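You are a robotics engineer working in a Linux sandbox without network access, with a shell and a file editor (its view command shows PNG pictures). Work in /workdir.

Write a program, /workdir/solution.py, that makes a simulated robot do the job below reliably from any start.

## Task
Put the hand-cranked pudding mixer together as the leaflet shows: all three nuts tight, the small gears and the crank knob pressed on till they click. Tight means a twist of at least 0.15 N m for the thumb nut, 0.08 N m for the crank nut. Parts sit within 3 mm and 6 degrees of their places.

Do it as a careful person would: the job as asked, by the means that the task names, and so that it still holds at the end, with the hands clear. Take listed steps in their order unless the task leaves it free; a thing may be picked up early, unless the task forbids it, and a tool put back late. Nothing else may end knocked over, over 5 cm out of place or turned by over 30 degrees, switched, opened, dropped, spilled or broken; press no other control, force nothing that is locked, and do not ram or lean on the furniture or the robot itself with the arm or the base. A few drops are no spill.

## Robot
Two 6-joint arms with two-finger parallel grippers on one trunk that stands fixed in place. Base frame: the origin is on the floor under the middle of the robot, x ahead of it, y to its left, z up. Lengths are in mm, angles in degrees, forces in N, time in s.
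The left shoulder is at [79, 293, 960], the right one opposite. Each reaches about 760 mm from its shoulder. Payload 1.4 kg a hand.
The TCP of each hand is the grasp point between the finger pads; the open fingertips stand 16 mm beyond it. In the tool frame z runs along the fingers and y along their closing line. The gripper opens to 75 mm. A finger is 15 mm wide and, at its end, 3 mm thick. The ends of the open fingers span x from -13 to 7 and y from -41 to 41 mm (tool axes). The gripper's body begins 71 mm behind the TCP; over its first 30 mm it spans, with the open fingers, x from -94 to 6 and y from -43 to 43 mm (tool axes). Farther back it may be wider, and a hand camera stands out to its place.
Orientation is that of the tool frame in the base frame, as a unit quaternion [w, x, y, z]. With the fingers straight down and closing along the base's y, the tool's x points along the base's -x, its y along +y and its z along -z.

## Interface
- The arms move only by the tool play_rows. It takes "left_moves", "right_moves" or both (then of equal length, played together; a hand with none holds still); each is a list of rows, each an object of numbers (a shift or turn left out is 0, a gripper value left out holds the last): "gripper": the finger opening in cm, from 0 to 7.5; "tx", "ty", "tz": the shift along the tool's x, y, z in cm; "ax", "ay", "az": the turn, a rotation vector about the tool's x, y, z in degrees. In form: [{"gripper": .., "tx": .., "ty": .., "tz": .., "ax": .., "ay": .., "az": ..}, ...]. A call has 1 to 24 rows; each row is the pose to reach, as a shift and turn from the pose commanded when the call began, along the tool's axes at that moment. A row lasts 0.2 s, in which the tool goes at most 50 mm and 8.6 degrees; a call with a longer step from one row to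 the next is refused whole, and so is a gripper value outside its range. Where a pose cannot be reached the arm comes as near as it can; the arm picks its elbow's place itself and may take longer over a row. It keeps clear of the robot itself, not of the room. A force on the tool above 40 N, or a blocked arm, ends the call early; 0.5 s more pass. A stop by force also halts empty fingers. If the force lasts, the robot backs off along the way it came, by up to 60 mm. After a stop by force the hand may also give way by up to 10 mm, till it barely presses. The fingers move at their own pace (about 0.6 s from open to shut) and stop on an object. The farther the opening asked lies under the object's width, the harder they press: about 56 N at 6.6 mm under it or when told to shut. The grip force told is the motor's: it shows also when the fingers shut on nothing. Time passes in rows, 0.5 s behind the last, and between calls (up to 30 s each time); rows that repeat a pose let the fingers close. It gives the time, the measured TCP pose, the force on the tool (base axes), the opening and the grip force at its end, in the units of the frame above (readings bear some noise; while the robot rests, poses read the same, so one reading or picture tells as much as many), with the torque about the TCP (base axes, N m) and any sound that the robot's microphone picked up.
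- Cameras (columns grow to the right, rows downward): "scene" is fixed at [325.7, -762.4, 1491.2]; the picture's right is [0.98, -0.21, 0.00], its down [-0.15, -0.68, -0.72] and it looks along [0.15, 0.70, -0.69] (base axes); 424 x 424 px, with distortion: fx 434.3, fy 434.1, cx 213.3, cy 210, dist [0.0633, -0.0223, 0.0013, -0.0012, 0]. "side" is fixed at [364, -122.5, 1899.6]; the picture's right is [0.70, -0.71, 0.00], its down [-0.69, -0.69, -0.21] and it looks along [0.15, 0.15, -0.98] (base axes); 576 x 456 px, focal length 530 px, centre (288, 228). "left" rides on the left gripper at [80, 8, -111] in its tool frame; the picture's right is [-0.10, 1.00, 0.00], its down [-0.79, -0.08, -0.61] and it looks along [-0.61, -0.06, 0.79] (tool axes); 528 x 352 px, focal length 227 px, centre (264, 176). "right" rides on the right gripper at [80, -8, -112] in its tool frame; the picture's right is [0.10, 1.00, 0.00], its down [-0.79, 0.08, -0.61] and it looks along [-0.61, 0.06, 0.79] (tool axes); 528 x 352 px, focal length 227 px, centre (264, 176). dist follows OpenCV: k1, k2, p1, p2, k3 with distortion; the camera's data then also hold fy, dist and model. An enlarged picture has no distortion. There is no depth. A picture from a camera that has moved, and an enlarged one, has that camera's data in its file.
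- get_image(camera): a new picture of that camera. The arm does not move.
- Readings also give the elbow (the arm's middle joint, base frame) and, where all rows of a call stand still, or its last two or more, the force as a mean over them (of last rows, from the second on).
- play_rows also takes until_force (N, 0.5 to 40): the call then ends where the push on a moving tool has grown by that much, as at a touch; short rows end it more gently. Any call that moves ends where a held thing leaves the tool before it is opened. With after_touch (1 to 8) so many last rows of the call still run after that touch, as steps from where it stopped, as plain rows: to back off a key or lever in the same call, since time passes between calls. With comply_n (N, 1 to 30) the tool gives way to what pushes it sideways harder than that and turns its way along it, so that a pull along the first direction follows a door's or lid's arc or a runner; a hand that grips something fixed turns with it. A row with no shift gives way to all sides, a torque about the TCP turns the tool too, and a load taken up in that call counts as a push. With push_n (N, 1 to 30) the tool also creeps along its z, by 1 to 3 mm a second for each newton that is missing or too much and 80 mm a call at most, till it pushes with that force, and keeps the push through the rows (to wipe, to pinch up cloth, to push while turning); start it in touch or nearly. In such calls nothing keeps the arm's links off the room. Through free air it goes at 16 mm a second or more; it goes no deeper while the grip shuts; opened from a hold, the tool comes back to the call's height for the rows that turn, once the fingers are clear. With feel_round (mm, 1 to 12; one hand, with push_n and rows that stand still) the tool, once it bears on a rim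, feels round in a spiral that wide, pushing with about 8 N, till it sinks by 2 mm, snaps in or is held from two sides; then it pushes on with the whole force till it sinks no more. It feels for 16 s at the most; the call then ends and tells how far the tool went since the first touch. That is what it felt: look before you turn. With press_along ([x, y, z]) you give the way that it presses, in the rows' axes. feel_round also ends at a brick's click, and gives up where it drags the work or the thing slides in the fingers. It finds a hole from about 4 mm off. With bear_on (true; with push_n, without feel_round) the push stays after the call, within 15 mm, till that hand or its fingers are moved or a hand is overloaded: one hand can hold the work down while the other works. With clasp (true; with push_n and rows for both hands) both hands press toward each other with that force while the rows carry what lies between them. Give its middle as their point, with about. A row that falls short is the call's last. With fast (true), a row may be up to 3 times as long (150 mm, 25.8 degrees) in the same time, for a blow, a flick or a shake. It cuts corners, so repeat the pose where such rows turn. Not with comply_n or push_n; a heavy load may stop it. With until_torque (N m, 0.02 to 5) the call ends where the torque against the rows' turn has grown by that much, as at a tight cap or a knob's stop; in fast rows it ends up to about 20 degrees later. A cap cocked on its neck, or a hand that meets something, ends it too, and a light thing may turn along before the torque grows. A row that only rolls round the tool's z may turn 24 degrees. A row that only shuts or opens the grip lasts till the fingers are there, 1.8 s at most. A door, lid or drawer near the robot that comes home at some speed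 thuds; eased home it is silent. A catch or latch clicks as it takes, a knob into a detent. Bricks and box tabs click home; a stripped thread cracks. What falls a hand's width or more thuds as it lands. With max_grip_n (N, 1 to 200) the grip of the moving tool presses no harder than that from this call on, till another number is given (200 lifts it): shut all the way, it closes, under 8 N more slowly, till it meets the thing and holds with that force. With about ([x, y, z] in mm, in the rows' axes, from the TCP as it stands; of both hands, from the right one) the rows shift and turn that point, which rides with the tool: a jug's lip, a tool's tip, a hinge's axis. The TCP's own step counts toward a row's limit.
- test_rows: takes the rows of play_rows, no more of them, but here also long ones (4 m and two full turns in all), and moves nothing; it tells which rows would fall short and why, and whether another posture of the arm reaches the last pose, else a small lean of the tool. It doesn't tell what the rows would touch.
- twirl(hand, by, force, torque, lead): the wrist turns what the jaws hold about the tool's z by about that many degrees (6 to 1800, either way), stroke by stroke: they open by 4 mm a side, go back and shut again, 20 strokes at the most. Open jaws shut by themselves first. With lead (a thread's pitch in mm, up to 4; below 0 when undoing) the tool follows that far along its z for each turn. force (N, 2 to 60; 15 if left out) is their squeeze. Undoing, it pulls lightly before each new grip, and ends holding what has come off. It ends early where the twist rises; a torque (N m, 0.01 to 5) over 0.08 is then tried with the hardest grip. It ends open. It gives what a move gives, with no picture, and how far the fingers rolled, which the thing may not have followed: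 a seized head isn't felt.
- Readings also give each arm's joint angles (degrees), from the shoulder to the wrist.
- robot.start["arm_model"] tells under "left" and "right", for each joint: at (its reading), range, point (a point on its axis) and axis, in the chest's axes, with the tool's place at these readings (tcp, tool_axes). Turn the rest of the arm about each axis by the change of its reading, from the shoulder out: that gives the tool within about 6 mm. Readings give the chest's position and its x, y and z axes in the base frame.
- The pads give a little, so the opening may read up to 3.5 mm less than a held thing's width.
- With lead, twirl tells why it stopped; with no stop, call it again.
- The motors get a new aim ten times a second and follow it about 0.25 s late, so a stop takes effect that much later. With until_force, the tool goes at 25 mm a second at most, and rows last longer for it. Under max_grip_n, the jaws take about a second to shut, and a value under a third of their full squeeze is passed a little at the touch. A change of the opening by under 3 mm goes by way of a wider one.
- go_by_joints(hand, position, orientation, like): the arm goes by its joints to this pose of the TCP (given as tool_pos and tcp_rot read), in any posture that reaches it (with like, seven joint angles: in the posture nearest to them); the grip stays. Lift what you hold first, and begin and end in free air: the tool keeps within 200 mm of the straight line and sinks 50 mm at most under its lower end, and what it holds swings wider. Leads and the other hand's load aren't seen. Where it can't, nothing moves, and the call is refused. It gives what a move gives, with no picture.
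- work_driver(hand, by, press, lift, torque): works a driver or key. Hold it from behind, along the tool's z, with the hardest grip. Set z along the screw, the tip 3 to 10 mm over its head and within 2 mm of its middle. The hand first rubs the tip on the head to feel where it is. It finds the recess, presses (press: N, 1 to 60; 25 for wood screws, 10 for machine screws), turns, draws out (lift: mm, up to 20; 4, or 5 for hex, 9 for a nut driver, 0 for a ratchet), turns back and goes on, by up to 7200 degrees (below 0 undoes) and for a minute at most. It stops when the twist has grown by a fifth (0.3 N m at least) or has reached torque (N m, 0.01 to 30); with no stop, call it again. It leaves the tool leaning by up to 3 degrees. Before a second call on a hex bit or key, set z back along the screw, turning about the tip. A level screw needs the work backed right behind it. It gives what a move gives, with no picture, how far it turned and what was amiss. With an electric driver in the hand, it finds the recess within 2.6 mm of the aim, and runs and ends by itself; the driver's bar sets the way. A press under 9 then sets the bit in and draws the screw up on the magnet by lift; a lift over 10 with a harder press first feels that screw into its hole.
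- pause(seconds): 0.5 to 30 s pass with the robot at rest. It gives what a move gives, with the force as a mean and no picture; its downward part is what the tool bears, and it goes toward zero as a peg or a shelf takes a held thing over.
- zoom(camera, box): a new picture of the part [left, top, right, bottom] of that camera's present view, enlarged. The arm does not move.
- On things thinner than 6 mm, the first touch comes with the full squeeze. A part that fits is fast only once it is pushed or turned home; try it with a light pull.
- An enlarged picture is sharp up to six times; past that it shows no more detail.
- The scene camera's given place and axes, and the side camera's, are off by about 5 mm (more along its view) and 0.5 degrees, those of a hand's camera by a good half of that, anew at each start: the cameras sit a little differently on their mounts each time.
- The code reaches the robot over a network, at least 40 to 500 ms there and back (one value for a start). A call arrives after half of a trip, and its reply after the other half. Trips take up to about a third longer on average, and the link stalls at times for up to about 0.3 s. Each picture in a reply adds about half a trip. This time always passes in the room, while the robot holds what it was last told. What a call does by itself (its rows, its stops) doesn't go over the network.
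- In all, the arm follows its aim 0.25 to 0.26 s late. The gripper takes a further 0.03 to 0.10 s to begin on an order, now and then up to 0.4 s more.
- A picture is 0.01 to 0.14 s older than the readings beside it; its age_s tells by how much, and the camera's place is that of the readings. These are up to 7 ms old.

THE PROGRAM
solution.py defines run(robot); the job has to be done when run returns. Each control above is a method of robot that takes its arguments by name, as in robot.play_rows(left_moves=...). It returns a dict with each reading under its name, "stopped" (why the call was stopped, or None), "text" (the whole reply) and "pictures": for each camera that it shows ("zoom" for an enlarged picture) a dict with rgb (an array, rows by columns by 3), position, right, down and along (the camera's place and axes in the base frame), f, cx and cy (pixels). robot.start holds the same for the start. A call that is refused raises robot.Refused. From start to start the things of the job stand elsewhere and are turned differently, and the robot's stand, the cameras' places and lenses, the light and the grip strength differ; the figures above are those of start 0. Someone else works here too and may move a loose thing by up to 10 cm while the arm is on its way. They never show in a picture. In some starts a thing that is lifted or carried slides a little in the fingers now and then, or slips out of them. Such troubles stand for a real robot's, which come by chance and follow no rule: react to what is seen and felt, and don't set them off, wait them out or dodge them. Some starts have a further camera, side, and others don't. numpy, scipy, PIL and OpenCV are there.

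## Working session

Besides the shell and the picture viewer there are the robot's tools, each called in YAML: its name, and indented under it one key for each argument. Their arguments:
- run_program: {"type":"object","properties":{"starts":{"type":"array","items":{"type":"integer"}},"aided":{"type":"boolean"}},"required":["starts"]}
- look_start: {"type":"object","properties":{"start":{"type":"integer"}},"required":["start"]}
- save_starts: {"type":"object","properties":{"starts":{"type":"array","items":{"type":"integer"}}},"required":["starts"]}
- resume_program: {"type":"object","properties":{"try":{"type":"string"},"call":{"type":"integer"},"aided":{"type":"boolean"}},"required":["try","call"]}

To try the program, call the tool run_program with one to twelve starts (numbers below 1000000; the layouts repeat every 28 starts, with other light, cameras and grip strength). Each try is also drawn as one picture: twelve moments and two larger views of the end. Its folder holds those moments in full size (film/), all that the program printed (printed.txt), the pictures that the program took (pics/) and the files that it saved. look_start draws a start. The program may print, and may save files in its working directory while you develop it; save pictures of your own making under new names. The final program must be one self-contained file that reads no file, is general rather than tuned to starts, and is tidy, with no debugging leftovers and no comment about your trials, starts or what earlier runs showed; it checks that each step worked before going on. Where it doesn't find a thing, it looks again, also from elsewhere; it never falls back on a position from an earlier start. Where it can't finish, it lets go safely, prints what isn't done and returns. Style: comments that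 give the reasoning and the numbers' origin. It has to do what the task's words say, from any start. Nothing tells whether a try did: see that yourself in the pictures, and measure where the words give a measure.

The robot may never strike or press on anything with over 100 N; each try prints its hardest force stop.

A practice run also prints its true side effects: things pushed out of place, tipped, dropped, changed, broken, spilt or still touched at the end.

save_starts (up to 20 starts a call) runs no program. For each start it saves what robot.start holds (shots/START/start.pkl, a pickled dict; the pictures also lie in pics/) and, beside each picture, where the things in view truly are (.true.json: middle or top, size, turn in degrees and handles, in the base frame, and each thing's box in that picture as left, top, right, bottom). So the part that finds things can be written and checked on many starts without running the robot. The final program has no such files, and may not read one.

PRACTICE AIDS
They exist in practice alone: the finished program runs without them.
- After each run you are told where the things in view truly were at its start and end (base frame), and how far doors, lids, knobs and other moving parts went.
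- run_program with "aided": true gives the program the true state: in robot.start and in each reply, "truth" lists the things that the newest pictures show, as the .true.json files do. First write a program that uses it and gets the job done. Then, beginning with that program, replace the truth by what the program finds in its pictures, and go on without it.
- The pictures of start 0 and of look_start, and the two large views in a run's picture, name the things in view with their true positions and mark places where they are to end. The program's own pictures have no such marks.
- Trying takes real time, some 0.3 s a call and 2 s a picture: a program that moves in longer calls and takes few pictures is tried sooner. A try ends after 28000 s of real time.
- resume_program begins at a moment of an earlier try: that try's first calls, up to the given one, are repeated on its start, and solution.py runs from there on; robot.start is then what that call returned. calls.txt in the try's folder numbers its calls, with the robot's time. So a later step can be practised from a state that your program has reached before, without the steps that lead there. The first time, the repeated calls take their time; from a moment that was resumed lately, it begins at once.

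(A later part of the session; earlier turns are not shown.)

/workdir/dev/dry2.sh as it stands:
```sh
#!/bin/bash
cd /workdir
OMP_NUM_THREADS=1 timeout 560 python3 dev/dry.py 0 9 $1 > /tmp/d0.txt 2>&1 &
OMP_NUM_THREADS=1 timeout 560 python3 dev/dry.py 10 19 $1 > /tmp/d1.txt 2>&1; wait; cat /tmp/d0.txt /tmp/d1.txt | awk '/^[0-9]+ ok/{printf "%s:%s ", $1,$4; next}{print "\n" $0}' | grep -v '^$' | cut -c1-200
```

```bash
cd /workdir; cat src/60_room.py src/65_plan.py src/68_detect.py
```

```text
# ======================================================================================
# Keeping clear: a height map of the table, and ways and viewpoints over it
# ======================================================================================

MARGIN = 14     # a moving hand keeps this far from things: it sags and cuts corners by up to 10 mm


class Relief:
    """Heights of the things on the table, over a `level` that holds wherever nothing is known."""

    CELL, CORNER, CELLS = 2.0, np.array([0, -1000]), np.array([500, 1000])

    def __init__(self, things=(), level=TABLE):
        self.heights = {0: np.full(self.CELLS, level, np.float32)}
        solids = [apply(thing.T, corners) for thing in things for corners in thing.shape.hulls]
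        for corners in sorted(solids, key=lambda corners: corners[:, 2].max()):
            outline = cv2.convexHull(self.cells(corners)[:, ::-1].astype(np.int32))
            cv2.fillConvexPoly(self.heights[0], outline, max(level, float(corners[:, 2].max())))

    def cells(self, points):
        return np.clip(np.round((points[..., :2] - self.CORNER) / self.CELL), 0, self.CELLS - 1).astype(int)

    def under(self, points, beside=0):
        """The greatest height within `beside` mm of each point."""
        if beside not in self.heights:
            width = 2 * round(beside / self.CELL) + 1
            disc = cv2.getStructuringElement(cv2.MORPH_ELLIPSE, (width, width))
            self.heights[beside] = cv2.dilate(self.heights[0], disc)
        cells = self.cells(points)
        return self.heights[beside][cells[..., 0], cells[..., 1]]

    def room(self, points, beside):
        """The least height of the points over what lies within `beside` mm of them."""
        return float((points[..., 2] - self.under(points, beside)).min())


def in_own_way(arm, points):
    """Whether a hand there comes too near the robot's stand, its trunk or the arm's own foot.

    The numbers bound the poses that test_rows turns down."""
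    x, y, z = points.T
    foot = np.hypot(x - arm.linkage.base[0], y - arm.linkage.base[1]) < 95
    return bool((((z < 875) & (x < 205)) | foot | ((y * arm.side < 150) & (x < 130))).any())


def body_of(arm, opening=None):
    """Points on the hand and what it holds, in the tool's frame."""
    points = hand_points(round(arm.opening if opening is None else opening), arm.side)
    return np.r_[points, apply(arm.hold, arm.held.kind.points)] if arm.held else points


def swing(a, b):
    """Joint readings from a to b, all joints moving evenly."""
    return list(np.linspace(a, b, math.ceil(np.abs(b - a).max() / 1.2) + 2))


def climb(arm, T, body, relief):
    """Joint readings along a way up from pose T, and the heights there. Straight up is always
    clear; where the arm's reach ends, the hand draws in or leans as far as there is room."""
    inward = unit((arm.linkage.base - T[:3, 3]) * [1, 1, 0])
    steps = [np.r_[rise * UP + way * shift * inward, way * lean * np.cross(UP, inward)]
             for rise, shift, lean in ((5, 2, 0), (5, 0, 1), (3, 4, 0), (3, 0, 2), (1, 5, 0), (1, 0, 2)) for way in (1, -1)]
    path, heights = [arm.joints_for(T, spare=-90)], [T[2, 3]]
    while heights[-1] < TABLE + 400 and len(path) < 120:
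        options = []
        for cost, step in enumerate([np.r_[6 * UP, 0, 0, 0]] + steps):
            if options and min(options)[0] <= cost:
                break
            q, points = arm.joints_for(nudged(T, step), spare=0.0), apply(nudged(T, step), body)
            if q is not None and (not cost or relief.room(points, 6) > 4 and not in_own_way(arm, points)):
                options.append((cost + 3 * max(6 - arm.linkage.spare(q), 0), cost, q, step))
        if not options:
            break
        _, _, q, step = min(options)
        T = nudged(T, step)
        path.append(q)
        heights.append(T[2, 3])
    return path, heights


def way_to(arm, T, relief, least, opening=None):
    """Three legs of joint readings that lead to pose T: up, across and down. The hand crosses as low
    as the margin allows, but above the height `least`."""
    arm.reading_for(T)
    body = body_of(arm, max(arm.opening, opening or 0))
    ends = [climb(arm, end, body, relief) for end in (arm.T, T)]

    def is_clear(path):
        # On a short way the arm has no time to stray.
        margin = MARGIN if np.abs(path[0] - path[-1]).max() > 3 else 4
        for k, q in enumerate(path[::3] + path[-1:]):
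            points = apply(arm.model(q), body)
            if relief.room(points, margin) < margin or points[:, 2].min() < least or k and in_own_way(arm, points):
                return False
        return True

    # Where the even swing is not clear, a stop halfway helps: with the elbow opened, or anywhere.
    detours = [np.zeros(6), np.array([0, 12, -25, 8, 0, 0]), *np.random.default_rng(0).normal(0, 16, (60, 6))]
    low, high = sorted([arm.T[2, 3], T[2, 3]])
    for detour in detours:
        for height in [0, *np.arange(low + 25, high, 30)] + [high + more for more in (0, 20, 45, 80, 120, 180, 250)]:
            up, down = (path[:np.searchsorted(heights, height) + 1] for path, heights in ends)
            halfway = (up[-1] + down[-1]) / 2 + detour
            across = swing(up[-1], halfway) + swing(halfway, down[-1])
            if arm.linkage.spare(halfway) > 0 and is_clear([up[-1], down[-1]]) and is_clear(across):
                return up, across, down[::-1]
    raise Trouble(f"the {arm.name} arm has no clear way to {T[:3, 3].round()}")


def viewpoints(arm, point, distances, relief, furthest):
    """Clear poses, as (pose, joints, turn, tilt), whose camera sees the point past the fingertips.

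    No part of the hand goes beyond x = `furthest`, behind which the leaflet stands."""
    out = point - arm.linkage.base
    body, found = body_of(arm), []
    for distance in distances:
        # The fingers hide the lower half of the picture; this ray is the middle of the upper half.
        seen = arm.mount[:3, 3] + distance * np.array([-0.34, 0, 0.94])
        for turn in (0, -25, 25, -50, 50, -75, 75, -100, 100):
            for tilt in (0, -15, 15, 30, 45):
                R = facing(math.degrees(math.atan2(out[1], out[0])) + turn, tilt)
                T = pose(point - R @ seen, R)
                q = arm.joints_for(T, spare=6.0)
                # Nearer than 220 mm to the trunk, or far across it, the other arm would be in the way.
                if q is not None and T[0, 3] > 220 and -75 < q[0] * arm.side < 80:
                    points = apply(T, body)
                    if relief.room(points, MARGIN) > MARGIN and points[:, 0].max() < furthest and not in_own_way(arm, points):
                        found.append((T, q, turn, tilt))
    return found


# ======================================================================================
# Planning: which hand takes a part how, so that it can also put it where it belongs
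# ======================================================================================

class Grip:
    """A way to hold a part. hold: its pose in the tool's frame; gape: the opening next to it."""

    def __init__(self, kind, handle, turn, tilt, spare=14.0):
        point, self.width, _ = kind.handles[handle]
        self.kind, self.handle, self.tilt, self.gape = kind, handle, tilt, min(self.width + spare, 75.0)
        self.cost = abs(tilt) / 12 + 2.5 * (handle > 0) + 2 * (spare < 14)
        # A fingertip is a wedge whose end spans x = -4 to 6 at z = 15 to 16. The handle's upright
        # line leaves by that end, and one of these corners is the lowest point.
        R = facing(turn, tilt)
        tip = np.array([1 + 2.5 * math.sin(math.radians(tilt)), 0, 15])
        drop = -((np.array([[5.8, 0, 16], [-3, 0, 16]]) - tip) @ R[2]).min()
        self.hold = inv(pose(point + drop * UP - R @ tip, R))
        # How high over its grip the hand waits: clear of a low part, and round a tall one's tip.
        self.rise = min(kind.height - point[2] + 14, 30.0)

    def holds(self, opening):
        """Whether the fingers have shut on the handle; their pads give by up to 3.5 mm."""
        return self.width - 4.5 < opening < self.width + 2


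@functools.lru_cache(None)
def grips_of(kind, makeshift):
    """The grips in which the hand is clear of the part itself and of the table. The more it is
    tilted, the farther it reaches, and the lower its camera hangs."""
    tilts = (0, 10, 20, 30, 38, 45, 50, 53, 56, 60, 65, 70)
    if makeshift:
        grips = [Grip(kind, handle, turn + more, tilt, 7.0) for handle, (_, _, turns) in enumerate(kind.handles)
                 for turn in turns for more in ((0, 7.5) if turns is ANY else (0,)) for tilt in (-24, -12) + tilts]
    else:
        grips = [Grip(kind, 0, turn, tilt) for turn in kind.handles[0][2] for tilt in tilts]
    thing = Thing(kind, upright([500, 0, TABLE]))
    relief = Relief([thing])
    return [grip for grip in grips
            if relief.room(apply(thing.T @ inv(grip.hold), hand_points(round(grip.width + 16), 1)), 0) > 1]


def hover_over(arm, T, rise):
    """Where the hand waits and looks before it goes to pose T round a part: `rise` mm higher,
    and drawn back along the fingers if it must be."""
    for back in (0.0, 0.5, 1.0):
        way = (1 - back) * UP - back * T[:3, 2]
        hover = shifted(T, rise * way / way[2])
        if arm.joints_for(shifted(hover, 6 * UP)) is not None:
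            return hover
    return None


def strain(arm, T, opening, relief):
    """How awkward a pose of the hand is: 0 if not at all, None if it is out of the question."""
    q = arm.joints_for(T, spare=2.5)
    if q is None or not -80 < q[0] * arm.side < 85:
        return None
    hand = hand_points(round(opening), arm.side)
    points, tips = apply(T, hand), hand[:, 2] > -25
    if relief.room(points[tips], 0) < 1 or relief.room(points[~tips], 6) < 3 or in_own_way(arm, points):
        return None
    cramped = sum(relief.room(points[tips], beside) < 1 or relief.room(points[~tips], 2 * beside + 4) < 7
                  for beside in (2, 4, 8))
    return 1.2 * cramped + max(0, 12 - arm.linkage.spare(q)) / 4 + abs(q[5]) / 200


def is_trapped(arm, T, grip, relief):
    """Whether the hand at pose T can't rise straight up far enough to be clear of the things round it."""
    points = apply(T, np.r_[hand_points(round(grip.width), arm.side), apply(grip.hold, grip.kind.rim)])
    return arm.joints_for(shifted(T, max(MARGIN - relief.room(points, 30), 0) * UP)) is None


def hidden_share(arm, T, grip, relief):
    """The share of the part that other things hide from the camera of a hand at pose T."""
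    rim, handle = grip.kind.rim, np.array(grip.kind.handles[grip.handle][0])
    points = apply(T @ grip.hold, np.r_[rim, (rim + handle * [1, 1, 0]) / 2] + (handle[2] + 3) * UP)
    sights = points + (apply(T, arm.mount[:3, 3]) - points) * np.linspace(0.1, 0.9, 33)[:, None, None]
    return float((sights[..., 2] < relief.under(sights)).any(0).mean())


class Move:
    """An arm takes a part in a grip and brings it to the pose `goal`."""

    def __init__(self, cost, arm, grip, goal=None):
        self.cost, self.arm, self.grip, self.goal = cost, arm, grip, goal


def takings(arms, kind, T, relief, makeshift=False):
    """The ways to take a part that stands at T, best first; the relief is that of all else."""
    found = []
    for arm in arms:
        for grip in grips_of(kind, makeshift):
            tool = T @ inv(grip.hold)
            cost = strain(arm, tool, grip.gape, relief)
            if cost is not None:
                hover = hover_over(arm, tool, grip.rise)
                if hover is not None and strain(arm, hover, grip.gape, relief) is not None:
                    cost += 5 * is_trapped(arm, tool, grip, relief) + 6 * hidden_share(arm, tool, grip, relief)
                    found.append(Move(cost + grip.cost, arm, grip))
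    return sorted(found, key=lambda move: move.cost)


def bringing(takes, goals, rise, relief):
    """The best of those ways that also brings the part down on one of the goals from `rise` mm above."""
    best, tried = None, set()
    for take in takes:
        if best and best.cost <= take.cost:
            break
        if take.grip.kind.spins is ANY:       # then all headings of the hand come to the same
            if (take.arm, take.grip.tilt) in tried:
                continue
            tried.add((take.arm, take.grip.tilt))
        for goal in goals:
            tool = goal @ inv(take.grip.hold)
            cost = strain(take.arm, tool, take.grip.gape, relief)
            if cost is not None and take.arm.joints_for(shifted(tool, rise * UP)) is not None:
                cost += take.cost + 8 * hidden_share(take.arm, tool, take.grip, relief)
                if not best or cost < best.cost:
                    best = Move(cost, take.arm, take.grip, goal)
    return best


def spun(seats, spins):
    return [seat @ upright([0, 0, 0], spin) for seat in seats for spin in spins]


def reach_of(arms, point):
    """The arm that is nearest to a point, and its distance as seen from above."""
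    return min(((norm((point - arm.linkage.base)[:2]), arm) for arm in arms), key=lambda pair: pair[0])[::-1]


def rim_grips():
    """Poses of the tool, in the bowl's frame, with a finger on either side of its wall.

    The wall leans out by 12 degrees, and its middle is at radius 90 where the fingertips come."""
    return [upright([0, 0, 0], round_by) @ pose([90, 0, 73], rot([0, 11.9, 0]) @ facing(flip, tilt)) @ pose([-1, 0, -15])
            for round_by in range(0, 360, 15) if 40 < round_by % 180 < 140 for flip in (90, -90) for tilt in (0, 15)]


def slide_poses(A, B):
    step = gap(B, A)
    count = math.ceil(max(norm(step[:3]) / 15, abs(step[5]) / 7, 1))
    return [nudged(A, step * k / count) for k in range(count + 1)]


def footprint(T):
    """Outline of the room that the mixer needs at pose T, for a hand to get at what stands next to it."""
    points = np.concatenate([ring(118)] + [ring(48, at=(way * STUD, 0)) for way in (-1, 1)])
    return apply(T, at_height(points, 0))[:, :2]


def swept_by(poses, things):
    """Those of the things that the bowl would touch, or come to stand too near to, on its slide.
    Low things only meet its foot, and not if it moves away from them."""
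    middles = np.array([T[:2, 3] for T in poses])
    ears = np.array([apply(T, [way * STUD, 0, 0])[:2] for T in poses for way in (-1, 1)])
    found = []
    for thing in things:
        points = apply(thing.T, thing.kind.rim)[:, None, :2]
        from_middle, from_ears = (lengths(points - these).min(0) for these in (middles, ears))
        near = from_middle[1:].min() < min(97 if thing.kind.handles else 88, from_middle[0])
        if thing.kind.handles:
            near |= from_middle[-1] < 112 or from_ears[-2:].min() < 42
            near |= thing.kind.height > 60 and (from_middle.min() < 108 or from_ears.min() < 38)
        if near:
            found.append(thing)
    return found


# ======================================================================================
# Where in some views a kind of thing may stand
# ======================================================================================

@functools.lru_cache(None)
def usual_outline(kind, azimuth, slant):
    """The edges, about the kind's middle, that show from a camera's usual distance in that direction.

    Their weights are dealt into columns by the way they run in the picture: a mere line then
    agrees with one column only."""
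    R = rot([0, 0, azimuth]) @ rot([0, slant, 0])
    eye = kind.middle + 330 * R @ UP
    points, tangents, weights = kind.shape.edges(eye)
    shown = np.flatnonzero(~kind.shape.hides(eye, points))
    ways = np.round(np.arctan2(tangents @ R[:, 1], tangents @ R[:, 0]) / (math.pi / 4)) % 4
    columns = [shown[ways[shown] == way] for way in range(4)]
    columns = [some for some in columns if weights[some].sum() > 0.09 * weights[shown].sum()]
    rows = [some[np.linspace(0, len(some) - 1, 64 // len(columns)).astype(int)] for some in columns]
    dealt = np.kron(np.eye(len(rows)), np.ones((len(rows[0]), 1)))
    rows = np.concatenate(rows)
    return [part.astype(np.float32) for part in (points[rows] - kind.middle, tangents[rows], dealt * weights[rows, None])]


def standing_out(view, middles, kind):
    """How much (0 to 1) a squat part there would differ in colour from all round it, the same way."""
    scales = view.f / view.local(middles)[:, 2]
    pixels, rays = view.pixels(middles)[:, None], scales[:, None, None] * ring(1, 12)
    inner, outer = (sample(view.blurred(2.5), pixels + radius * rays) + 12
                    for radius in (0.55 * kind.extent, math.hypot(kind.extent, kind.height / 2) + 5))
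    steps = np.log(inner / outer)
    steps -= 0.6 * brightness(steps)[..., None]     # shadows alter the brightness, and hardly the hue
    alike = np.sort(np.einsum("ijk,ik->ij", steps, unit(np.einsum("ijk->ik", steps))), 1)[:, 2].clip(0)
    return alike / (alike + 0.25)


class Chart:
    """How well a kind's outline agrees with some views, at upright poses all over an area (x0, x1, y0, y1)."""

    def __init__(self, kind, area, floors):
        self.kind, self.step = kind, 10.0 if kind is TRAY else float(np.clip(kind.extent / 8, 2.5, 6.5))
        turns = math.ceil(math.radians(kind.period) * kind.extent / self.step / 1.5) if kind.period > 60 else 1
        self.yaws = np.arange(turns) * kind.period / turns
        grid = np.meshgrid(np.arange(*area[:2], self.step), np.arange(*area[2:], self.step), [0.0], indexing="ij")
        self.places = np.stack(grid, -1).reshape(-1, 3)
        self.places[:, 2] = floors.under(self.places)
        self.total = np.zeros((turns, *grid[0].shape[:2]), np.float32)
        self.count = np.zeros(len(self.places))

    def add(self, view):
        """Take in a view in which the known things are blotted out."""
        kind, middles = self.kind, self.places + self.kind.height / 2 * UP
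        sights = unit(view.eye - middles)
        near = np.flatnonzero((sights[:, 2] > 0.47) & (sights @ view.T[:3, 2] < -0.5))
        free = np.zeros(len(near))
        for aside in at_height(ring(0.6 * kind.extent, 5), 0):
            u, v = view.pixels(middles[near] + aside).T
            inside = (u >= 0) & (u < view.size[0]) & (v >= 0) & (v < view.size[1])
            free[inside] += view.free[v[inside].astype(int), u[inside].astype(int)] / 5
        shown = near[free > (0.5 if kind.extent < 60 else 0.3)]
        # Places that are seen from nearly the same direction share one outline.
        azimuths = np.round(np.degrees(np.arctan2(sights[shown, 1], sights[shown, 0])) / 20).astype(int) % 18
        groups = azimuths + 18 * np.round(np.degrees(np.arccos(sights[shown, 2])) / 12).astype(int)
        scores = np.zeros((len(self.yaws), len(middles)), np.float32)
        for group in np.unique(groups).tolist():
            members = shown[groups == group]
            poses = np.tile(np.eye(4), (len(members), 1, 1))
            poses[:, :3, 3] = self.places[members]
            for k, yaw in enumerate(self.yaws):
                poses[:, :3, :3] = rot([0, 0, yaw])
                edges = usual_outline(kind, round(group - yaw / 20) % 18 * 20, group // 18 * 12)
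                scores[k, members] = np.exp(np.log(np.maximum(view.agreement(edges, poses, 0.6 * self.step), 0.02)).mean(1))
        if kind.period <= 60 and len(shown):
            scores[0, shown] += 0.5 * standing_out(view, middles[shown], kind)
        # The views disagree by some millimetres, so each may have its best place a little aside.
        square = np.ones((2 * round(3.5 / self.step) + 1,) * 2, np.uint8)
        for total, layer in zip(self.total, scores.reshape(self.total.shape)):
            total += cv2.dilate(layer, square)
        self.count += cv2.dilate(scores[0].reshape(self.total.shape[1:]), square).ravel() > 0

    def guesses(self, count):
        """Things at the best poses. A tray is nearly square, so it is also tried the other way round."""
        total = self.total.reshape(len(self.yaws), -1)
        poses = np.tile(np.eye(4), (len(self.places), 1, 1))
        poses[:, :3, 3] = self.places
        poses[:, :3, :3] = np.array([rot([0, 0, yaw]) for yaw in self.yaws])[total.argmax(0)]
        best = peaks(poses, total.max(0) / (self.count + 0.7), count, max(12.0, 0.15 * self.kind.extent))
        return [Thing(self.kind, T @ pose(-self.kind.middle))
                for T in spun([T for T, _ in best], (0, 90) if self.kind is TRAY else (0,))]


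def weakest_side(views, thing):
    """How well the views bear out that one of a large thing's four sides which they bear out least.
    Straight edges are all about, and two or three of them may well happen to fit."""
    sums, half = np.zeros((2, 4)), np.abs(thing.kind.rim - thing.kind.middle).max(0)[:2]
    for view in views:
        points, tangents, weights = view.outline(thing.shape, thing.T)
        x, y = ((points - thing.kind.middle)[:, :2] / half).T
        dealt = np.c_[x > 0.7, x < -0.7, y > 0.7, y < -0.7] * weights[:, None]
        if len(points) >= 8:
            sums += dealt.sum(0) * np.r_[view.agreement((points, tangents, dealt), thing.T[None], 2.5, 2000), np.ones((1, 4))]
    return float(((sums[0] + 0.5) / (sums[1] + 5)).min())


def table_bounds(views, things):
    """The box (low corner, high corner) that is known to be table. The robot stands square to it.

    Its edges at the front and the sides are the first strong lines beyond all that stands on it."""
    middles = np.array([apply(thing.T, thing.kind.middle) for thing in things])
    bounds = np.array([middles.min(0), middles.max(0)])[:, :2]
    known, steps = [(thing.shape, thing.T) for thing in things], np.arange(4, 400, 2.0)
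    for side, axis in ((0, 0), (0, 1), (1, 1)):
        out, along = np.eye(3)[axis] * (2 * side - 1), np.eye(3)[1 - axis]
        points = np.linspace(*bounds[:, 1 - axis], 120)[:, None] * along + bounds[side, axis] * abs(out) + TABLE * UP
        poses = np.array([pose(step * out) for step in steps])
        scores = sum(view.without(known).agreement((points, np.tile(along, (120, 1)), np.ones(120)), poses, 2) for view in views)
        debug("EDGE", side, axis, round(scores.max(), 2), bounds[side, axis] + out[axis] * steps[np.argmax(scores > 0.8 * scores.max())], np.sort(scores[np.abs(steps - steps[scores.argmax()]) > 15])[-1].round(2))
        if scores.max() > 0.5:
            bounds[side, axis] += out[axis] * steps[np.argmax(scores > 0.8 * scores.max())]
    return bounds


def overlap(a, b):
    """Whether two things can't both be there. Anything may stand on a tray."""
    if (a.kind is TRAY) != (b.kind is TRAY) or norm((a.T - b.T)[:2, 3]) > 400:
        return False
    outlines = [apply(thing.T, thing.kind.rim)[:, :2].astype(np.float32) for thing in (a, b)]
    outlines = [cv2.convexHull(outline) for outline in outlines]
    return cv2.intersectConvexConvex(*outlines)[0] > 0.25 * min(map(cv2.contourArea, outlines))
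```

```bash
cd /workdir; cat src/70_sight.py; cat dev/build.py dev/tap.py; (timeout 570 dev/dry2.sh 0 > /tmp/dry0.txt 2>&1 &)
```

```text
# ======================================================================================
# Finding the things
# ======================================================================================

class Lookout:
    """Knows where the things are, by looking at them."""

    def __init__(self, robot):
        self.robot = robot
        self.arms = [Arm(robot, "left"), Arm(robot, "right")]
        self.things, self.bowl = [], None
        self.mounted = []       # the parts that are on the bowl, and go where it goes
        self.middle = None      # where the bowl first stood
        self.table = None       # the corners of the stretch that is known to be table
        self.furthest = 700.0   # the leaflet stands behind this x
        self.last_seen = None   # where the part that went missing was
        self.must_search = True
        self.busy = None        # the arm that is not parked

    def relief(self, but=(), level=TABLE):
        return Relief([thing for thing in self.things if thing not in but], level)

    def unknown_level(self):
        """What has not been found may stand anywhere, and on a tray: this is how high it reaches."""
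        return TABLE + max([kind.height + 8 for kind in self.missing() if kind.handles], default=0)

    def loose(self):
        return [thing for thing in self.things if thing.kind.handles and thing not in self.mounted]

    def go(self, arm, T, opening=None):
        for other in self.arms:
            if other is not arm:
                self.park(other)
        self.busy = arm
        # Loose things may have been moved unseen, so on a long way an empty hand clears them all.
        tallest = max([thing.kind.height + 10 for thing in self.loose()], default=0)
        far = norm((T - arm.T)[:2, 3]) > 50
        least = max(TABLE + tallest * (far and not arm.held), self.unknown_level() + 12)
        arm.follow(way_to(arm, T, self.relief([arm.held]), least, opening), opening)

    def park(self, arm):
        """Out to the side and high up, clear of the other arm and of the cameras' view."""
        T = pose(arm.linkage.base + [150, 190 * arm.side, 30], facing(50 * arm.side))
        if norm(arm.T[:3, 3] - T[:3, 3]) > 60:
            arm.follow(way_to(arm, T, self.relief([arm.held]), self.unknown_level() + 12))

    def bowl_guesses(self, views):
        """Likely places of the bowl: green patches with its round outline."""
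        poses = poses_at(np.arange(250, 850, 6), np.arange(-600, 600, 6), [TABLE], [0])
        scores = np.zeros(len(poses))
        for view in views:
            points, tangents, weights = view.outline(self.bowl.shape, upright([550, 0, TABLE]))
            wall = np.abs(np.hypot(points[:, 0], points[:, 1]) - 84) < 12
            red, green, blue = view.blurred(1.5).transpose(2, 0, 1) + 10
            mint = ((green > 1.08 * red) & (green > blue)).astype(np.float32)
            mint = cv2.GaussianBlur(mint, (0, 0), 40 * view.scale([550, 0, TABLE]))
            share = sample(mint, view.pixels(poses[:, :3, 3] + 55 * UP))
            outline = view.agreement((points[wall], tangents[wall], weights[wall]), poses, 4, 80)
            scores = np.maximum(scores, (outline + 0.5 * share) * view.shows(poses[:, :3, 3] + 55 * UP))
        return [T for T, _ in peaks(poses, scores, 3, 80)]

    def sight_bowl(self, view, yaw_known):
        """Fit the bowl in a view whose direction may be 9 degrees off."""
        shape, fits = self.bowl.shape, []
        yaws = [0] if yaw_known else range(0, 180, 10)
        swings = np.array([view.T @ pose(R=rot([x, y, 0])) @ inv(view.T)
                           for x in np.arange(-9, 9.1, 0.6) for y in np.arange(-9, 9.1, 0.6)])
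        for yaw in yaws:
            T = self.bowl.T @ upright([0, 0, 0], yaw)
            scores = view.agreement(view.outline(shape, T), swings @ T, 2.5)
            fits += [(score, T) for T, score in peaks(swings @ T, scores, 2, 4)]
        fits = [fit([view], shape, T, [20, 20, 20, 4, 4, 6], reach=reach)
                for _, T in sorted(fits, key=lambda pair: -pair[0])[:4] for reach in (4, 9)]
        best = max(fits, key=lambda found: found.score)
        # The rim's two edges are 3.7 mm apart, and a fit can take one for the other.
        tries = [fit([view], shape, shifted(best.T, 3 * way * axis), [20, 20, 20, 4, 4, 6], reach=2)
                 for axis in view.T[:3, :3].T for way in (-1, 1)]
        return max(tries + [best], key=lambda found: found.score)

    def learn_arms(self):
        """Find the bowl, and learn the arms' errors by seeing it from postures that differ a lot."""
        for arm in self.arms:
            self.park(arm)
        fixed = [View(self.robot.get_image(camera=name)["pictures"][name])
                 for name in ("scene", "side") if name in self.robot.start["pictures"]]
        self.bowl = Thing(BOWL, upright([550, 0, TABLE]))
        guesses, sightings = self.bowl_guesses(fixed), []
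        self.bowl.T = guesses.pop(0)
        for arm in sorted(self.arms, key=lambda arm: norm(arm.linkage.base - self.bowl.T[:3, 3])):
            used, pictures, seen = [], [], 0
            while seen < 6:
                if len(used) > 14:
                    raise Trouble(f"the {arm.name} hand's camera does not find the bowl")
                middle = self.bowl.T[:3, 3] + 50 * UP
                options = viewpoints(arm, middle, (300, 380), self.relief(level=self.unknown_level()), middle[0] + 100)
                if used:
                    T, q, _, _ = max(options, key=lambda o: min(norm((o[1] - q) * [2, 1, 1, 1, 1, 0.5]) for q in used))
                else:
                    T, q, _, _ = min(options, key=lambda o: abs(o[2]) + abs(o[3] - 15))
                used.append(q)
                self.go(arm, T, 75)
                view = arm.picture()
                pictures.append(view)
                found = self.sight_bowl(view, bool(sightings))
                if found.score > 0.45:
                    close = arm.close_up(apply(found.T, self.bowl.shape.corners), 6)
                    arm.compare_mount()
                    found = fit([close], self.bowl.shape, close.T @ inv(view.T) @ found.T, [10, 10, 10, 3, 3, 3])
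                    view = close
                debug("cal", arm.name, q.round(), round(found.score, 2), found.T[:3, 3].round(1))
                if found.score < 0.55:
                    if not sightings and guesses:
                        self.bowl.T, used = guesses.pop(0), []
                    continue
                if not sightings:
                    self.bowl.T = upright([*found.T[:2, 3], TABLE], yaw_of(found.T))
                turn = np.kron(np.eye(2), view.T[:3, :3])
                # Neighbouring edge samples err alike, so a fit is less sure than its sum says.
                covariance = 9 * np.linalg.inv(turn.T @ found.info @ turn + 0.01 * np.eye(6))
                q = arm.linkage.joints(view.told @ inv(arm.told_mount), nearest=True)
                sightings.append((arm, q, inv(view.T) @ found.T, covariance))
                seen += 1
                if seen in (1, 6):
                    score = arm.find_mount(pictures)
                    debug("mount", round(score, 2), gap(arm.mount, arm.told_mount).round(2))
                self.bowl.T, misfits = calibrate(self.arms, sightings, self.bowl.T)
            debug(arm.errors.round(2), np.round(misfits, 1), self.bowl.T[:3, 3].round(1))
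        self.things.append(self.bowl)
        self.middle = self.bowl.T[:3, 3]
        self.furthest = self.middle[0] + 100

    # ---- the table ----

    def missing(self):
        return [kind for kind in (BOWL, TRAY, TUBE) + PARTS
                if sum(thing.kind is kind for thing in self.things) < kind.count]

    def lose(self, thing):
        """The thing is not where it was thought to be."""
        self.things = [other for other in self.things if other is not thing]
        self.mounted = [other for other in self.mounted if other is not thing]
        self.last_seen, self.must_search = apply(thing.T, thing.kind.middle), True

    def look_from_above(self, point, turn=0.0, distances=(300, 360, 430), arm=None):
        """Bring a hand's camera over a point, turned about so from the arm. Returns the arm, if it can."""
        arm = arm or reach_of(self.arms, point)[0]
        options = viewpoints(arm, point, distances, self.relief([arm.held], self.unknown_level()), self.furthest)
        if not options:
            return None
        self.go(arm, min(options, key=lambda option: abs(option[2] - turn) + 3 * abs(option[3])
                         + norm((option[0] @ arm.mount)[:3, 3] - point))[0])
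        return arm

    def confirm(self, views, guesses):
        """Fit the guessed things in each of the views that show them. Returns their scores: halfway
        between the mean and the best of the views, since something not yet known may hide them in some."""
        fits = [[] for _ in guesses]
        for view in views:
            for thing, found in zip(guesses, fits):
                kind = thing.kind
                outline = apply(thing.T, kind.rim + kind.height / 2 * UP)
                middle = outline.mean(0)
                if unit(view.eye - middle)[2] > 0.45 and view.frames(outline).any() and \
                        view.shows(outline, self.blockers(view, middle)).mean() > (0.6 if kind.extent < 60 else 0.35):
                    found.append((self.search(view, thing, max(7.0, kind.extent / 10), 45 if kind.period <= 90 else 12), view))
        scores = []
        for thing, found in zip(guesses, fits):
            best = max([best for best, _ in found] + [Fit(thing.T)], key=lambda best: best.score)
            scores.append((best.score + sum(best.score for best, _ in found) / (len(found) + 0.2)) / 2)
            large = thing.kind.extent > 60 and scores[-1] > 0.35
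            if large:       # one view may show no more of it than a straight edge
                best = fit([view for _, view in found], thing.shape, best.T, [8, 8, 1, 0.3, 0.3, 3], reach=4)
            thing.T = upright([*best.T[:2, 3], thing.T[2, 3]], yaw_of(best.T))
            if large:
                scores[-1] = (scores[-1] + min(weakest_side(views, thing), 0.7)) / 2
        return scores

    def recognise(self, views, area, sure):
        """Add the missing things that the views show. The large ones go first: they give the
        height at which the small ones stand, and their edges are then no longer taken for others."""
        for kinds in ((TRAY,), (LID, COVER, BRIDGE), PARTS + (TUBE,)):
            floors = Relief([thing for thing in self.things if thing.kind is TRAY])
            charts = [Chart(kind, area, floors) for kind in self.missing() if kind in kinds]
            for view in views if charts else ():
                view = view.without([(thing.shape, thing.T) for thing in self.things])
                for chart in charts:
                    chart.add(view)
            guesses = [thing for chart in charts for thing in chart.guesses(14 if chart.kind.extent > 60 else 20)]
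            for score, thing in sorted(zip(self.confirm(views, guesses), guesses), key=lambda pair: -pair[0]):
                if score > 0.35 and not any(overlap(thing, other) for other in self.things):
                    debug("  seen", thing.kind.name, round(score, 2), thing.T[:3, 3].round(), round(yaw_of(thing.T)), "" if thing.kind in self.missing() else "SPARE")
                if score > sure and thing.kind in self.missing() and not any(overlap(thing, other) for other in self.things):
                    self.things.append(thing)

    def find_missing(self):
        """Look round where a part was last seen, then all over the table, then again from other sides."""
        # The table is 1.2 m wide, with the bowl near its middle; no hand reaches beyond x = 800.
        table = [np.array([x, self.middle[1] + y, TABLE]) for k, y in enumerate((400, 190, -20, -230, -440))
                 for x in (370, 480, 590, 700)[::1 if k % 2 else -1]]
        area = [230, 800, self.middle[1] - 660, self.middle[1] + 640]
        rounds = [([point + [0, aside, 0] for point in table], turn, area, sure)
                  for aside, turn, sure in ((0, 0, 0.5), (90, 50, 0.47), (-70, -50, 0.42))]
        if self.last_seen is not None:
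            x, y, _ = self.last_seen
            near = [np.array([x + 75 * k, y, TABLE]) for k in (-1, 0, 1)]
            rounds[:0] = [(near, turn, [x - 170, x + 170, y - 170, y + 170], 0.55) for turn in (0, 50)]
        views = []
        for points, turn, area, sure in rounds:
            if not any(kind.handles for kind in self.missing()):
                break
            for point in points:
                arm = self.look_from_above(point, turn)
                views += [arm.overview()] if arm else []
            self.recognise(views, area, sure)
            if self.table is None:
                self.table = table_bounds(views, self.things)
        self.last_seen, self.must_search = None, False

    # ---- close looks ----

    def blockers(self, view, point, but=()):
        """The (shape, pose) of the things that may stand between the camera and a point."""
        found, sight = [], (point - view.eye)[:2]
        for thing in self.things:
            if thing not in but and not any(thing is arm.held for arm in self.arms):
                offset = (thing.T[:3, 3] - view.eye)[:2]
                nearest = sight * np.clip(offset @ sight / (sight @ sight), 0, 1)
                if norm(offset - nearest) < np.abs(thing.shape.corners[:, :2]).max() + 70:
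                    found.append((thing.shape, thing.T))
        return found

    def search(self, view, thing, radius, swing=12.0):
        """The best fit of a standing thing within `radius` mm and `swing` degrees of its pose."""
        x, y, z = thing.T[:3, 3]
        blockers = self.blockers(view, thing.T[:3, 3], [thing])
        extent = np.abs(thing.shape.corners[:, :2]).max()
        swing, step = min(swing, thing.kind.period / 2), max(1.0, radius / 12)
        steps = np.arange(-radius, radius + 0.1, step)
        yaws = np.linspace(-swing, swing, 2 * math.ceil(math.radians(swing) * extent / step / 1.5) + 1)
        poses = poses_at(x + steps, y + steps, [z], yaw_of(thing.T) + yaws)
        level = upright([x, y, z], yaw_of(thing.T))
        scores = view.agreement(view.outline(thing.shape, level, blockers), poses, 0.7 * step)
        spread = [4, 4, 1.2, 0.4, 0.4, 6 if thing.kind.period else 0.01]
        fits = [fit([view], thing.shape, T, spread, blockers, reach=1.5 * step) for T, _ in peaks(poses, scores, 2, 3)]
        return max(fits + [Fit(thing.T)], key=lambda found: found.score)

    def look_at(self, arm, thing, radius=7.0):
        """A close look at a standing thing from where the hand is."""
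        view = arm.close_up(apply(thing.T, thing.shape.corners), radius + 2)
        found = self.search(view, thing, radius)
        debug("look", thing.kind.name, round(found.score, 2), gap(found.T, thing.T))
        if found.score > 0.45:
            thing.T = found.T
        return found.score > 0.45

    def mixer(self):
        """The bowl with what is firm on it, as one shape."""
        return Group([(thing.shape, inv(self.bowl.T) @ thing.T) for thing in self.firm()])

    def firm(self):
        """The beaters wobble, the small gears turn, and so does a nut until it is tight."""
        return [self.bowl] + [thing for thing in self.mounted
                              if thing.tight or thing.kind not in (BEATER, SMALL_GEAR, THUMB_NUT, CRANK_NUT)]

    def shift_mixer(self, T):
        for thing in self.mounted:
            thing.T = T @ inv(self.bowl.T) @ thing.T
        self.bowl.T = T

    def sight_mixer(self, views, reach=4.0):
        T, members = self.bowl.T, self.firm()
        blockers = self.blockers(views[0], T[:3, 3], members)
        # The bare bowl shows its turn by the ears alone; while they are hidden, the last value stands.
        ears = apply(T, [[x, y, 89] for x in (-124, 124) for y in (-17, 17)])
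        shows_turn = views[0].shows(ears, blockers).any() or any(thing.kind is BRIDGE for thing in members)
        # It stands level on the table, give or take the arm's own 2 mm and 0.6 degrees. Those are
        # taken five times finer, since neighbouring edge samples err alike and so count too much.
        found = fit(views, self.mixer(), T, [4, 4, 0.4, 0.12, 0.12, 2 if shows_turn else 0.01], blockers, reach,
                    anchor=upright([*T[:2, 3], TABLE], yaw_of(T)))
        debug("mixer", round(found.score, 2), gap(found.T, self.bowl.T), found.T[2, 3].round(1), shows_turn)
        good = found.score > 0.38 and abs(found.T[2, 3] - TABLE) < 8 and lean_of(found.T) < 3
        if good:
            self.shift_mixer(found.T)
        return good

    def find_mixer(self):
        """Look at the mixer from above, and search for it if it has moved. Returns the arm that looks."""
        for turn, distance in ((0, 230), (0, 330), (50, 380), (-50, 380)):
            arm = self.look_from_above(self.bowl.T[:3, 3] + 80 * UP, turn, (distance, distance + 60),
                                       self.busy if self.busy.held else None)
            if arm:
                view, before = arm.picture(), self.bowl.T
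                if self.sight_mixer([view], 6):
                    return arm
                # The ears look the same either way round; the nearer way keeps the seats' names.
                self.shift_mixer(self.search(view, self.bowl, 120, 90).T)
                self.shift_mixer(self.search(view, self.bowl, 12, 15).T)
                if self.sight_mixer([view], 6):
                    return arm
                self.shift_mixer(before)
        raise Trouble("the bowl is not to be found")

    def sight_held(self, arm, view):
        """Measure how the part lies in the fingers. It can only slide and turn in the plane between them."""
        tool, shape = view.T @ inv(arm.mount), arm.held.shape
        blockers = [(other, inv(tool) @ T) for other, T in self.blockers(view, tool[:3, 3])]
        blockers.append((finger_shape(arm.opening + 1.6, edges=False), np.eye(4)))
        view, spread = view.moved(arm.mount), [1, 1, 1, 2, 2, 2]
        best = fit([view], shape, arm.hold, spread, blockers)
        pads, poses = pose([0, 0, 10]), []
        for turn in np.arange(-32, 33, 4):
            turned = pads @ pose(R=rot([0, turn, 0])) @ inv(pads) @ arm.hold
            poses.append(poses_at(np.arange(-12, 13, 2), [0], np.arange(-10, 21, 2), [0]) @ turned)
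        poses = np.concatenate(poses)
        scores = view.agreement(view.outline(shape, arm.hold, blockers), poses, 1.2)
        for T, _ in peaks(poses, scores, 3, 3):
            slid = fit([view], shape, T, [3, 1, 3, 2, 4, 4], blockers, 3)
            slid = fit([view], shape, slid.T, spread, blockers)
            # A fit can gain by hiding the edges that speak against it, so it must also show as many.
            if slid.score > max(best.score + 0.08, 0.45) and slid.score * slid.seen > best.score * best.seen:
                best = slid
        debug("held", round(best.score, 2), gap(best.T, arm.hold), arm.opening)
        if best.score > 0.4:
            arm.hold = best.T
        return best.score > 0.25


#!/usr/bin/env python3
"""build.py [exp.py [state.pkl]]  (dev build)"""
import sys,glob,pickle,base64,zlib,math
src=''.join(open(f).read() for f in sorted(glob.glob('/workdir/src/*.py')))
src+=''.join(open('/workdir/dev/'+f).read() for f in('tap.py','truth.py','state.py'))
if len(sys.argv)>2:
    raw=open(sys.argv[2],'rb').read(); blob=base64.b64encode(zlib.compress(raw)).decode(); print('call',pickle.loads(raw)['calls'])
    src+=f'BLOB={blob!r}\n'
if len(sys.argv)>1: src+=open(sys.argv[1]).read()
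compile(src,'solution','exec'); open('/workdir/solution.py','w').write(src)

import pickle, time
LIMIT=3400
np.set_printoptions(suppress=True, linewidth=200, precision=2)
def debug(*a):
    with open('debug.txt','a') as f: print(*a,file=f)
class Tap:
    """records calls"""
    def __init__(s, robot):
        s._r = robot; s.start = s.start0 = robot.start; s.Refused = robot.Refused; s.log = [('start', {}, None)]; s.truth = robot.start.get('truth'); s.before=0
        s.seen=list(s.truth or []); s.pics=0; s.every={}
    def __getattr__(s, name):
        f = getattr(s._r, name)
        def g(**kw):
            if time.time()-T0>LIMIT: debug('OUT OF TIME'); raise SystemError('dev time limit')
            try: r = f(**kw)
            except s.Refused as e:
                debug('REFUSED',name,e); raise
            s.log.append((name, kw, None))
            extra=[l for l in r['text'].split('\n') if not any(k in l for k in('time:','_tool_pos','_tcp_rot','_contact_force','_moment','_grip_','_joint angles','_elbow','chest','joints allow','mean force','.png','age_s','the torque grew','stops so far'))]+([r['stopped']] if r.get('stopped') and 'limit' in r['stopped'] else [])
            if extra and name not in('get_image','zoom'): debug('   >>',len(s.log)-1+s.before,name,' | '.join(extra)[:400])
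            if r.get('truth'):
                s.truth = r['truth']; names={t['name'] for t in s.truth}
                s.seen=list(s.truth)+[t for t in s.seen if t['name'] not in names]
                for t in s.truth: s.every[t['name'],tuple(t['centre'][:2])]=t
            s.last=r
            return r
        return g
```

```bash
cd /workdir; ls; ls tries 2>/dev/null | tail -30; cat dev/log.sh dev/stats.py dev/truth.py dev/state.py dev/x2.py dev/dry2.sh; cat src/40_kin.py
```

```text
dev
pics
runs
shots
solution.py
src
start0
#!/bin/bash
# log.sh run_start  -> the main events
grep -E "^(FETCH|ASIDE|WORKPLACE|BOWL|TROUBLE|   truth|SURVEY|SEATED|WIND|THE END|bearer|== STATE trouble|Traceback)|STUCK" runs/$1/debug.txt | awk '/^STUCK/{n++;next}{if(n)print "  stuck x" n; n=0; print}' | sed 's/  */ /g; s/\[ /[/g; s/ \]/]/g' | cut -c1-${2:-200}
import sys,re,glob,collections
D=collections.defaultdict(list)
for pat in sys.argv[1:]:
  for f in sorted(glob.glob(f'/workdir/runs/{pat}*/debug.txt')):
    cur=None
    for l in open(f):
        m=re.match(r'FETCH (.*) \[.*\] (left|right) (-?\d+)',l)
        if m: cur=[m[1],int(m[3]),0]
        elif cur and l.startswith('STUCK'): cur[2]+=1
        elif cur and l.startswith('ON'): D[cur[0]].append((cur[1],str(cur[2]))); cur=None
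        elif cur and l.startswith('TROUBLE'):
            if cur[2]: D[cur[0]].append((cur[1],f'{cur[2]}F'))
            cur=None
for k,v in D.items():
    print(k,' | '.join(f"{t}: "+','.join(s for tt,s in v if tt==t) for t in sorted({t for t,_ in v})))
NAMES={'mixer bowl':BOWL,'wire beater':BEATER,'gear bridge':BRIDGE,'large gear':LARGE_GEAR,'gear cover':COVER,'crank arm':CRANK,'splash lid':LID,'small gear':SMALL_GEAR,'thumb nut':THUMB_NUT,'crank nut':CRANK_NUT,'crank knob':KNOB,'grey lid tray':TRAY,'grey gear tray':TRAY}
def true_thing(t,off=(0,0,0)):
    k=NAMES[t['name']]; c={CRANK:[22,0,0],LID:[0,64,0]}.get(k,[0,0,0])
    return Thing(k,upright([*(np.array(t['centre'])+off)[:2],t['foot_top_z'][0]],t['yaw'])@pose(-np.array(c,float)))
import base64, zlib
KINDS={k.name:k for k in PARTS+(BOWL,TRAY,TUBE)}
def dump(L,tag):
    th=L.things
    d=dict(things=[(t.kind.name,t.T,t.home,t.tight) for t in th],mounted=[th.index(t) for t in L.mounted],
        start={k:L.robot.start0[k] for k in('arm_model','chest position')},busy=L.arms.index(L.busy),tried=[(k.name,T) for k,T in L.tried],
        arms=[dict({k:getattr(a,k) for k in('errors','aim','lag','tries','mount','told_mount','hold','read','opening')},held=th.index(a.held) if a.held in th else None,
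                   grip=a.grip and dict(vars(a.grip),kind=a.grip.kind.name)) for a in L.arms],
        attrs={k:v for k,v in vars(L).items() if isinstance(v,(int,float,bool,np.ndarray,np.floating))})
    n=len(L.robot.log)-1+L.robot.before
    d['calls']=n; pickle.dump(d,open(f'state_{tag}.pkl','wb')); debug('== STATE',tag,'call',n,'t',round(time.time()-T0))
def load_state(L,d,live=False):
    L.things=[]
    for n,T,home,tight in d['things']:
        t=Thing(KINDS[n],pose(T[:3,3],Rotation.from_matrix(T[:3,:3]).as_matrix())); t.home,t.tight=home,tight; L.things.append(t)
    L.mounted=[L.things[i] for i in d['mounted']]; L.busy=L.arms[d['busy']]; L.tried=[(KINDS[n],T) for n,T in d['tried']]
    L.bowl=[t for t in L.things if t.kind is BOWL][0]; vars(L).update(d['attrs'])
    for a,s in zip(L.arms,d['arms']):
        vars(a).update({k:v for k,v in s.items() if not(live and k in('read','opening'))}); a.held=None if s['held'] is None else L.things[s['held']]; a.told_mounts=[a.told_mount]
        if s['grip']: a.grip=Grip.__new__(Grip); vars(a.grip).update(s['grip'],kind=KINDS[s['grip']['kind']])
    return L
def restore(cls,robot,blob):
    d=pickle.loads(zlib.decompress(base64.b64decode(blob)))
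    st=dict(robot._r.pause(seconds=0.5)); st.update(d['start'])
    st['pictures']={n:robot._r.get_image(camera=n)['pictures'][n] for n in('left','right')}
    robot.start=robot.start0=st; robot.before=d['calls']+3
    return load_state(cls(robot),d,True)
def truth_near(L,kind,seat):
    T=L.robot.seen; b=[t for t in T if t['name']=='mixer bowl']
    if not b: return None
    b=b[0]
    yaw=b['yaw']+np.clip(wrap(yaw_of(L.bowl.T)-b['yaw'],180),-.5,.5)+180*(abs(wrap(yaw_of(L.bowl.T)-b['yaw']))>90)
    B=inv(upright(np.array(b['centre'])-[0,0,56],yaw))
    c=[(gap(B@shifted(true_thing(t).T,(t['centre'][2]-t['size'][2]/2-t['foot_top_z'][0])*UP),seat),t) for t in T if NAMES.get(t['name']) is kind]
    if not c: return None
    g,t=min(c,key=lambda p:norm(p[0][:3]))
    return f"{g[:3].round(1)} y{round(g[5])} t{t['tilt']}"+(f" BOWLTILT {b['tilt']}" if b['tilt'] else '')
T0=time.time(); NT=[0]
def on_trouble(L):
    NT[0]+=1; dump(L,f'trouble{NT[0]}')
    debug('   truth:','; '.join(f"{t['name']} {t['centre']} y{t['yaw']} t{t['tilt']}" for t in L.robot.seen if t['name'] in NAMES and (t['tilt']>4 or NAMES[t['name']] in L.missing() or t['name']=='mixer bowl' or any(a.held and a.held.kind is NAMES[t['name']] for a in L.arms))))
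def surveyed(L):
    dump(L,'surveyed')
    tr=[t for t in L.robot.every.values() if t['name'] in NAMES]; b=[t for t in tr if t['name']=='mixer bowl']
    if b:
        off=L.bowl.T[:3,3]+56*UP-b[0]['centre']; tr=[true_thing(t,off) for t in tr]; out=[]
        for t in L.things:
            e=min([(round(norm((t.T-x.T)[:2,3])),round(wrap(yaw_of(t.T)-yaw_of(x.T),t.kind.period or 1e-6)*(t.kind.period>20))) for x in tr if x.kind is t.kind]+[(999,0)])
            if t.kind is not TUBE and (e[0]>4 or abs(e[1])>4): out.append(f'{t.kind.name} {e}')
        debug('SURVEY off:',out,'missing',[k.name for k in L.missing()])
def final_truth(L):
    if not L.robot.truth: return
    L.robot.get_image(camera='scene')
    for t in L.mounted: debug('FINAL',t.kind.name,truth_near(L,t.kind,inv(L.bowl.T)@t.T))
def from_truth(L):
    """skip the survey"""
    L.robot.get_image(camera='scene')
    tr=[t for t in L.robot.every.values() if t['name'] in NAMES]; b=[t for t in tr if t['name']=='mixer bowl'][0]
    off=L.bowl.T[:3,3]+56*UP-b['centre']
    for t in tr[::-1]:
        th=true_thing(t,off)
        if sum(x.kind is th.kind for x in L.things)<th.kind.count and not any(overlap(th,x) for x in L.things): L.things.append(th)
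    for k in L.missing():
        if k.handles: debug('NOT IN TRUTH',k.name); k.count=sum(x.kind is k for x in L.things)
_sq=Fitter.square_crank
def _sq2(self,step):
    if not hasattr(self,'did'):
        self.did=1; seat=self.seats_of(step)[0]; debug('ASKEW0',round(wrap(yaw_of(seat),180),1)); self.turn_crank(seat,12)
    _sq(self,step)
Fitter.square_crank=_sq2
#!/bin/bash
cd /workdir
OMP_NUM_THREADS=1 timeout 560 python3 dev/dry.py 0 9 $1 > /tmp/d0.txt 2>&1 &
OMP_NUM_THREADS=1 timeout 560 python3 dev/dry.py 10 19 $1 > /tmp/d1.txt 2>&1; wait; cat /tmp/d0.txt /tmp/d1.txt | awk '/^[0-9]+ ok/{printf "%s:%s ", $1,$4; next}{print "\n" $0}' | grep -v '^$' | cut -c1-200
# ======================================================================================
# The arm's geometry
# ======================================================================================

DOWN = np.diag([-1.0, 1.0, -1.0])


def facing(yaw, tilt=0.0):
    """Tool axes: fingers down, camera behind them as seen along `yaw`, tipped forward by `tilt`."""
    return rot([0, 0, yaw]) @ rot([0, -tilt, 0]) @ DOWN


class Linkage:
    """Kinematics of one arm. Joints: base yaw, three pitches, wrist yaw and roll, with the
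    signs of the right arm; the lengths are those of robot.start["arm_model"]."""

    UPPER, FORE, BEND = 264.0, math.hypot(245, 60), math.degrees(math.atan2(60, 245))
    HUB, WRIST, HAND, ASIDE = 20.0, 74.0, 166.3, 44.0
    # The joints' ranges; the elbow is kept from quite straight, where it could not be steered.
    LOW, HIGH = np.array([-148, -88, 19, -88, 2, -118.0]), np.array([148, 118, 175, 88, 178, 118.0])
    # The kg of each link that each joint bears: guesses, since the calibration scales the sag.
    BORNE = np.triu(np.tile([1.4, 1.0, 0.45, 0.4, 0.7], (6, 1)), -1)

    def __init__(self, base):
        self.base = np.array(base, float)

    def chain(self, q):
        """The tool's pose, and a point on each joint's axis with that axis."""
        out, side = heading(q[0]), heading(q[0] + 90)

        def pitched(angle):
            return math.sin(math.radians(angle)) * out + math.cos(math.radians(angle)) * UP

        shoulder = self.base + self.HUB * out
        elbow = shoulder + self.UPPER * pitched(q[1])
        wrist = elbow + self.FORE * pitched(q[1] + q[2] - self.BEND)
        neck, across = pitched(q[1:4].sum()), pitched(q[1:4].sum() + 90)
        z = math.sin(math.radians(q[4])) * neck - math.cos(math.radians(q[4])) * side
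        x = math.cos(math.radians(q[5])) * across + math.sin(math.radians(q[5])) * np.cross(z, across)
        knuckle = wrist + self.WRIST * neck
        T = pose(knuckle + self.HAND * z + self.ASIDE * x, np.c_[x, np.cross(z, x), z])
        return T, np.array([self.base, shoulder, elbow, wrist, knuckle, knuckle]), \
            np.array([UP, side, side, side, -across, z])

    def spare(self, q):
        """How far the joint that is nearest to a stop is from it."""
        return float(min((q - self.LOW).min(), (self.HIGH - q).min()))

    def joints(self, T, nearest=False):
        """Joint angles for a tool pose; beyond the stretched arm None, or the nearest."""
        x, z = T[:3, 0], T[:3, 2]
        knuckle = T[:3, 3] - self.HAND * z - self.ASIDE * x - self.base
        yaw = math.degrees(math.atan2(knuckle[1], knuckle[0]))
        out, side = heading(yaw), heading(yaw + 90)
        neck = unit(z - (z @ side) * side)
        pitch = math.degrees(math.atan2(neck @ out, neck[2])) % 360
        across = np.cross(side, neck)
        wrist = knuckle - self.WRIST * neck - self.HUB * out
        cosine = (wrist @ wrist - self.UPPER ** 2 - self.FORE ** 2) / (2 * self.UPPER * self.FORE)
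        if abs(cosine) > 1 and not nearest:
            return None
        cosine = np.clip(cosine, -1, 1)
        bend = math.acos(cosine)
        shoulder = math.degrees(math.atan2(wrist @ out, wrist[2])
                                - math.atan2(self.FORE * math.sin(bend), self.UPPER + self.FORE * cosine))
        elbow = math.degrees(bend) + self.BEND
        return np.array([yaw, shoulder, elbow, pitch - shoulder - elbow,
                         math.degrees(math.acos(np.clip(-z @ side, -1, 1))),
                         math.degrees(math.atan2(x @ np.cross(z, across), x @ across))])

    def weight(self, q):
        """Gravity's torque on each joint in N m."""
        T, points, axes = self.chain(q)
        places = [(points[1] + points[2]) / 2, (points[2] + points[3]) / 2, points[4],
                  points[5] + 35 * axes[5], apply(T, [-self.ASIDE, 0, -95])]
        moments = self.BORNE @ places - self.BORNE.sum(1)[:, None] * points
        return 0.00981 * (moments[:, 0] * axes[:, 1] - moments[:, 1] * axes[:, 0])
```

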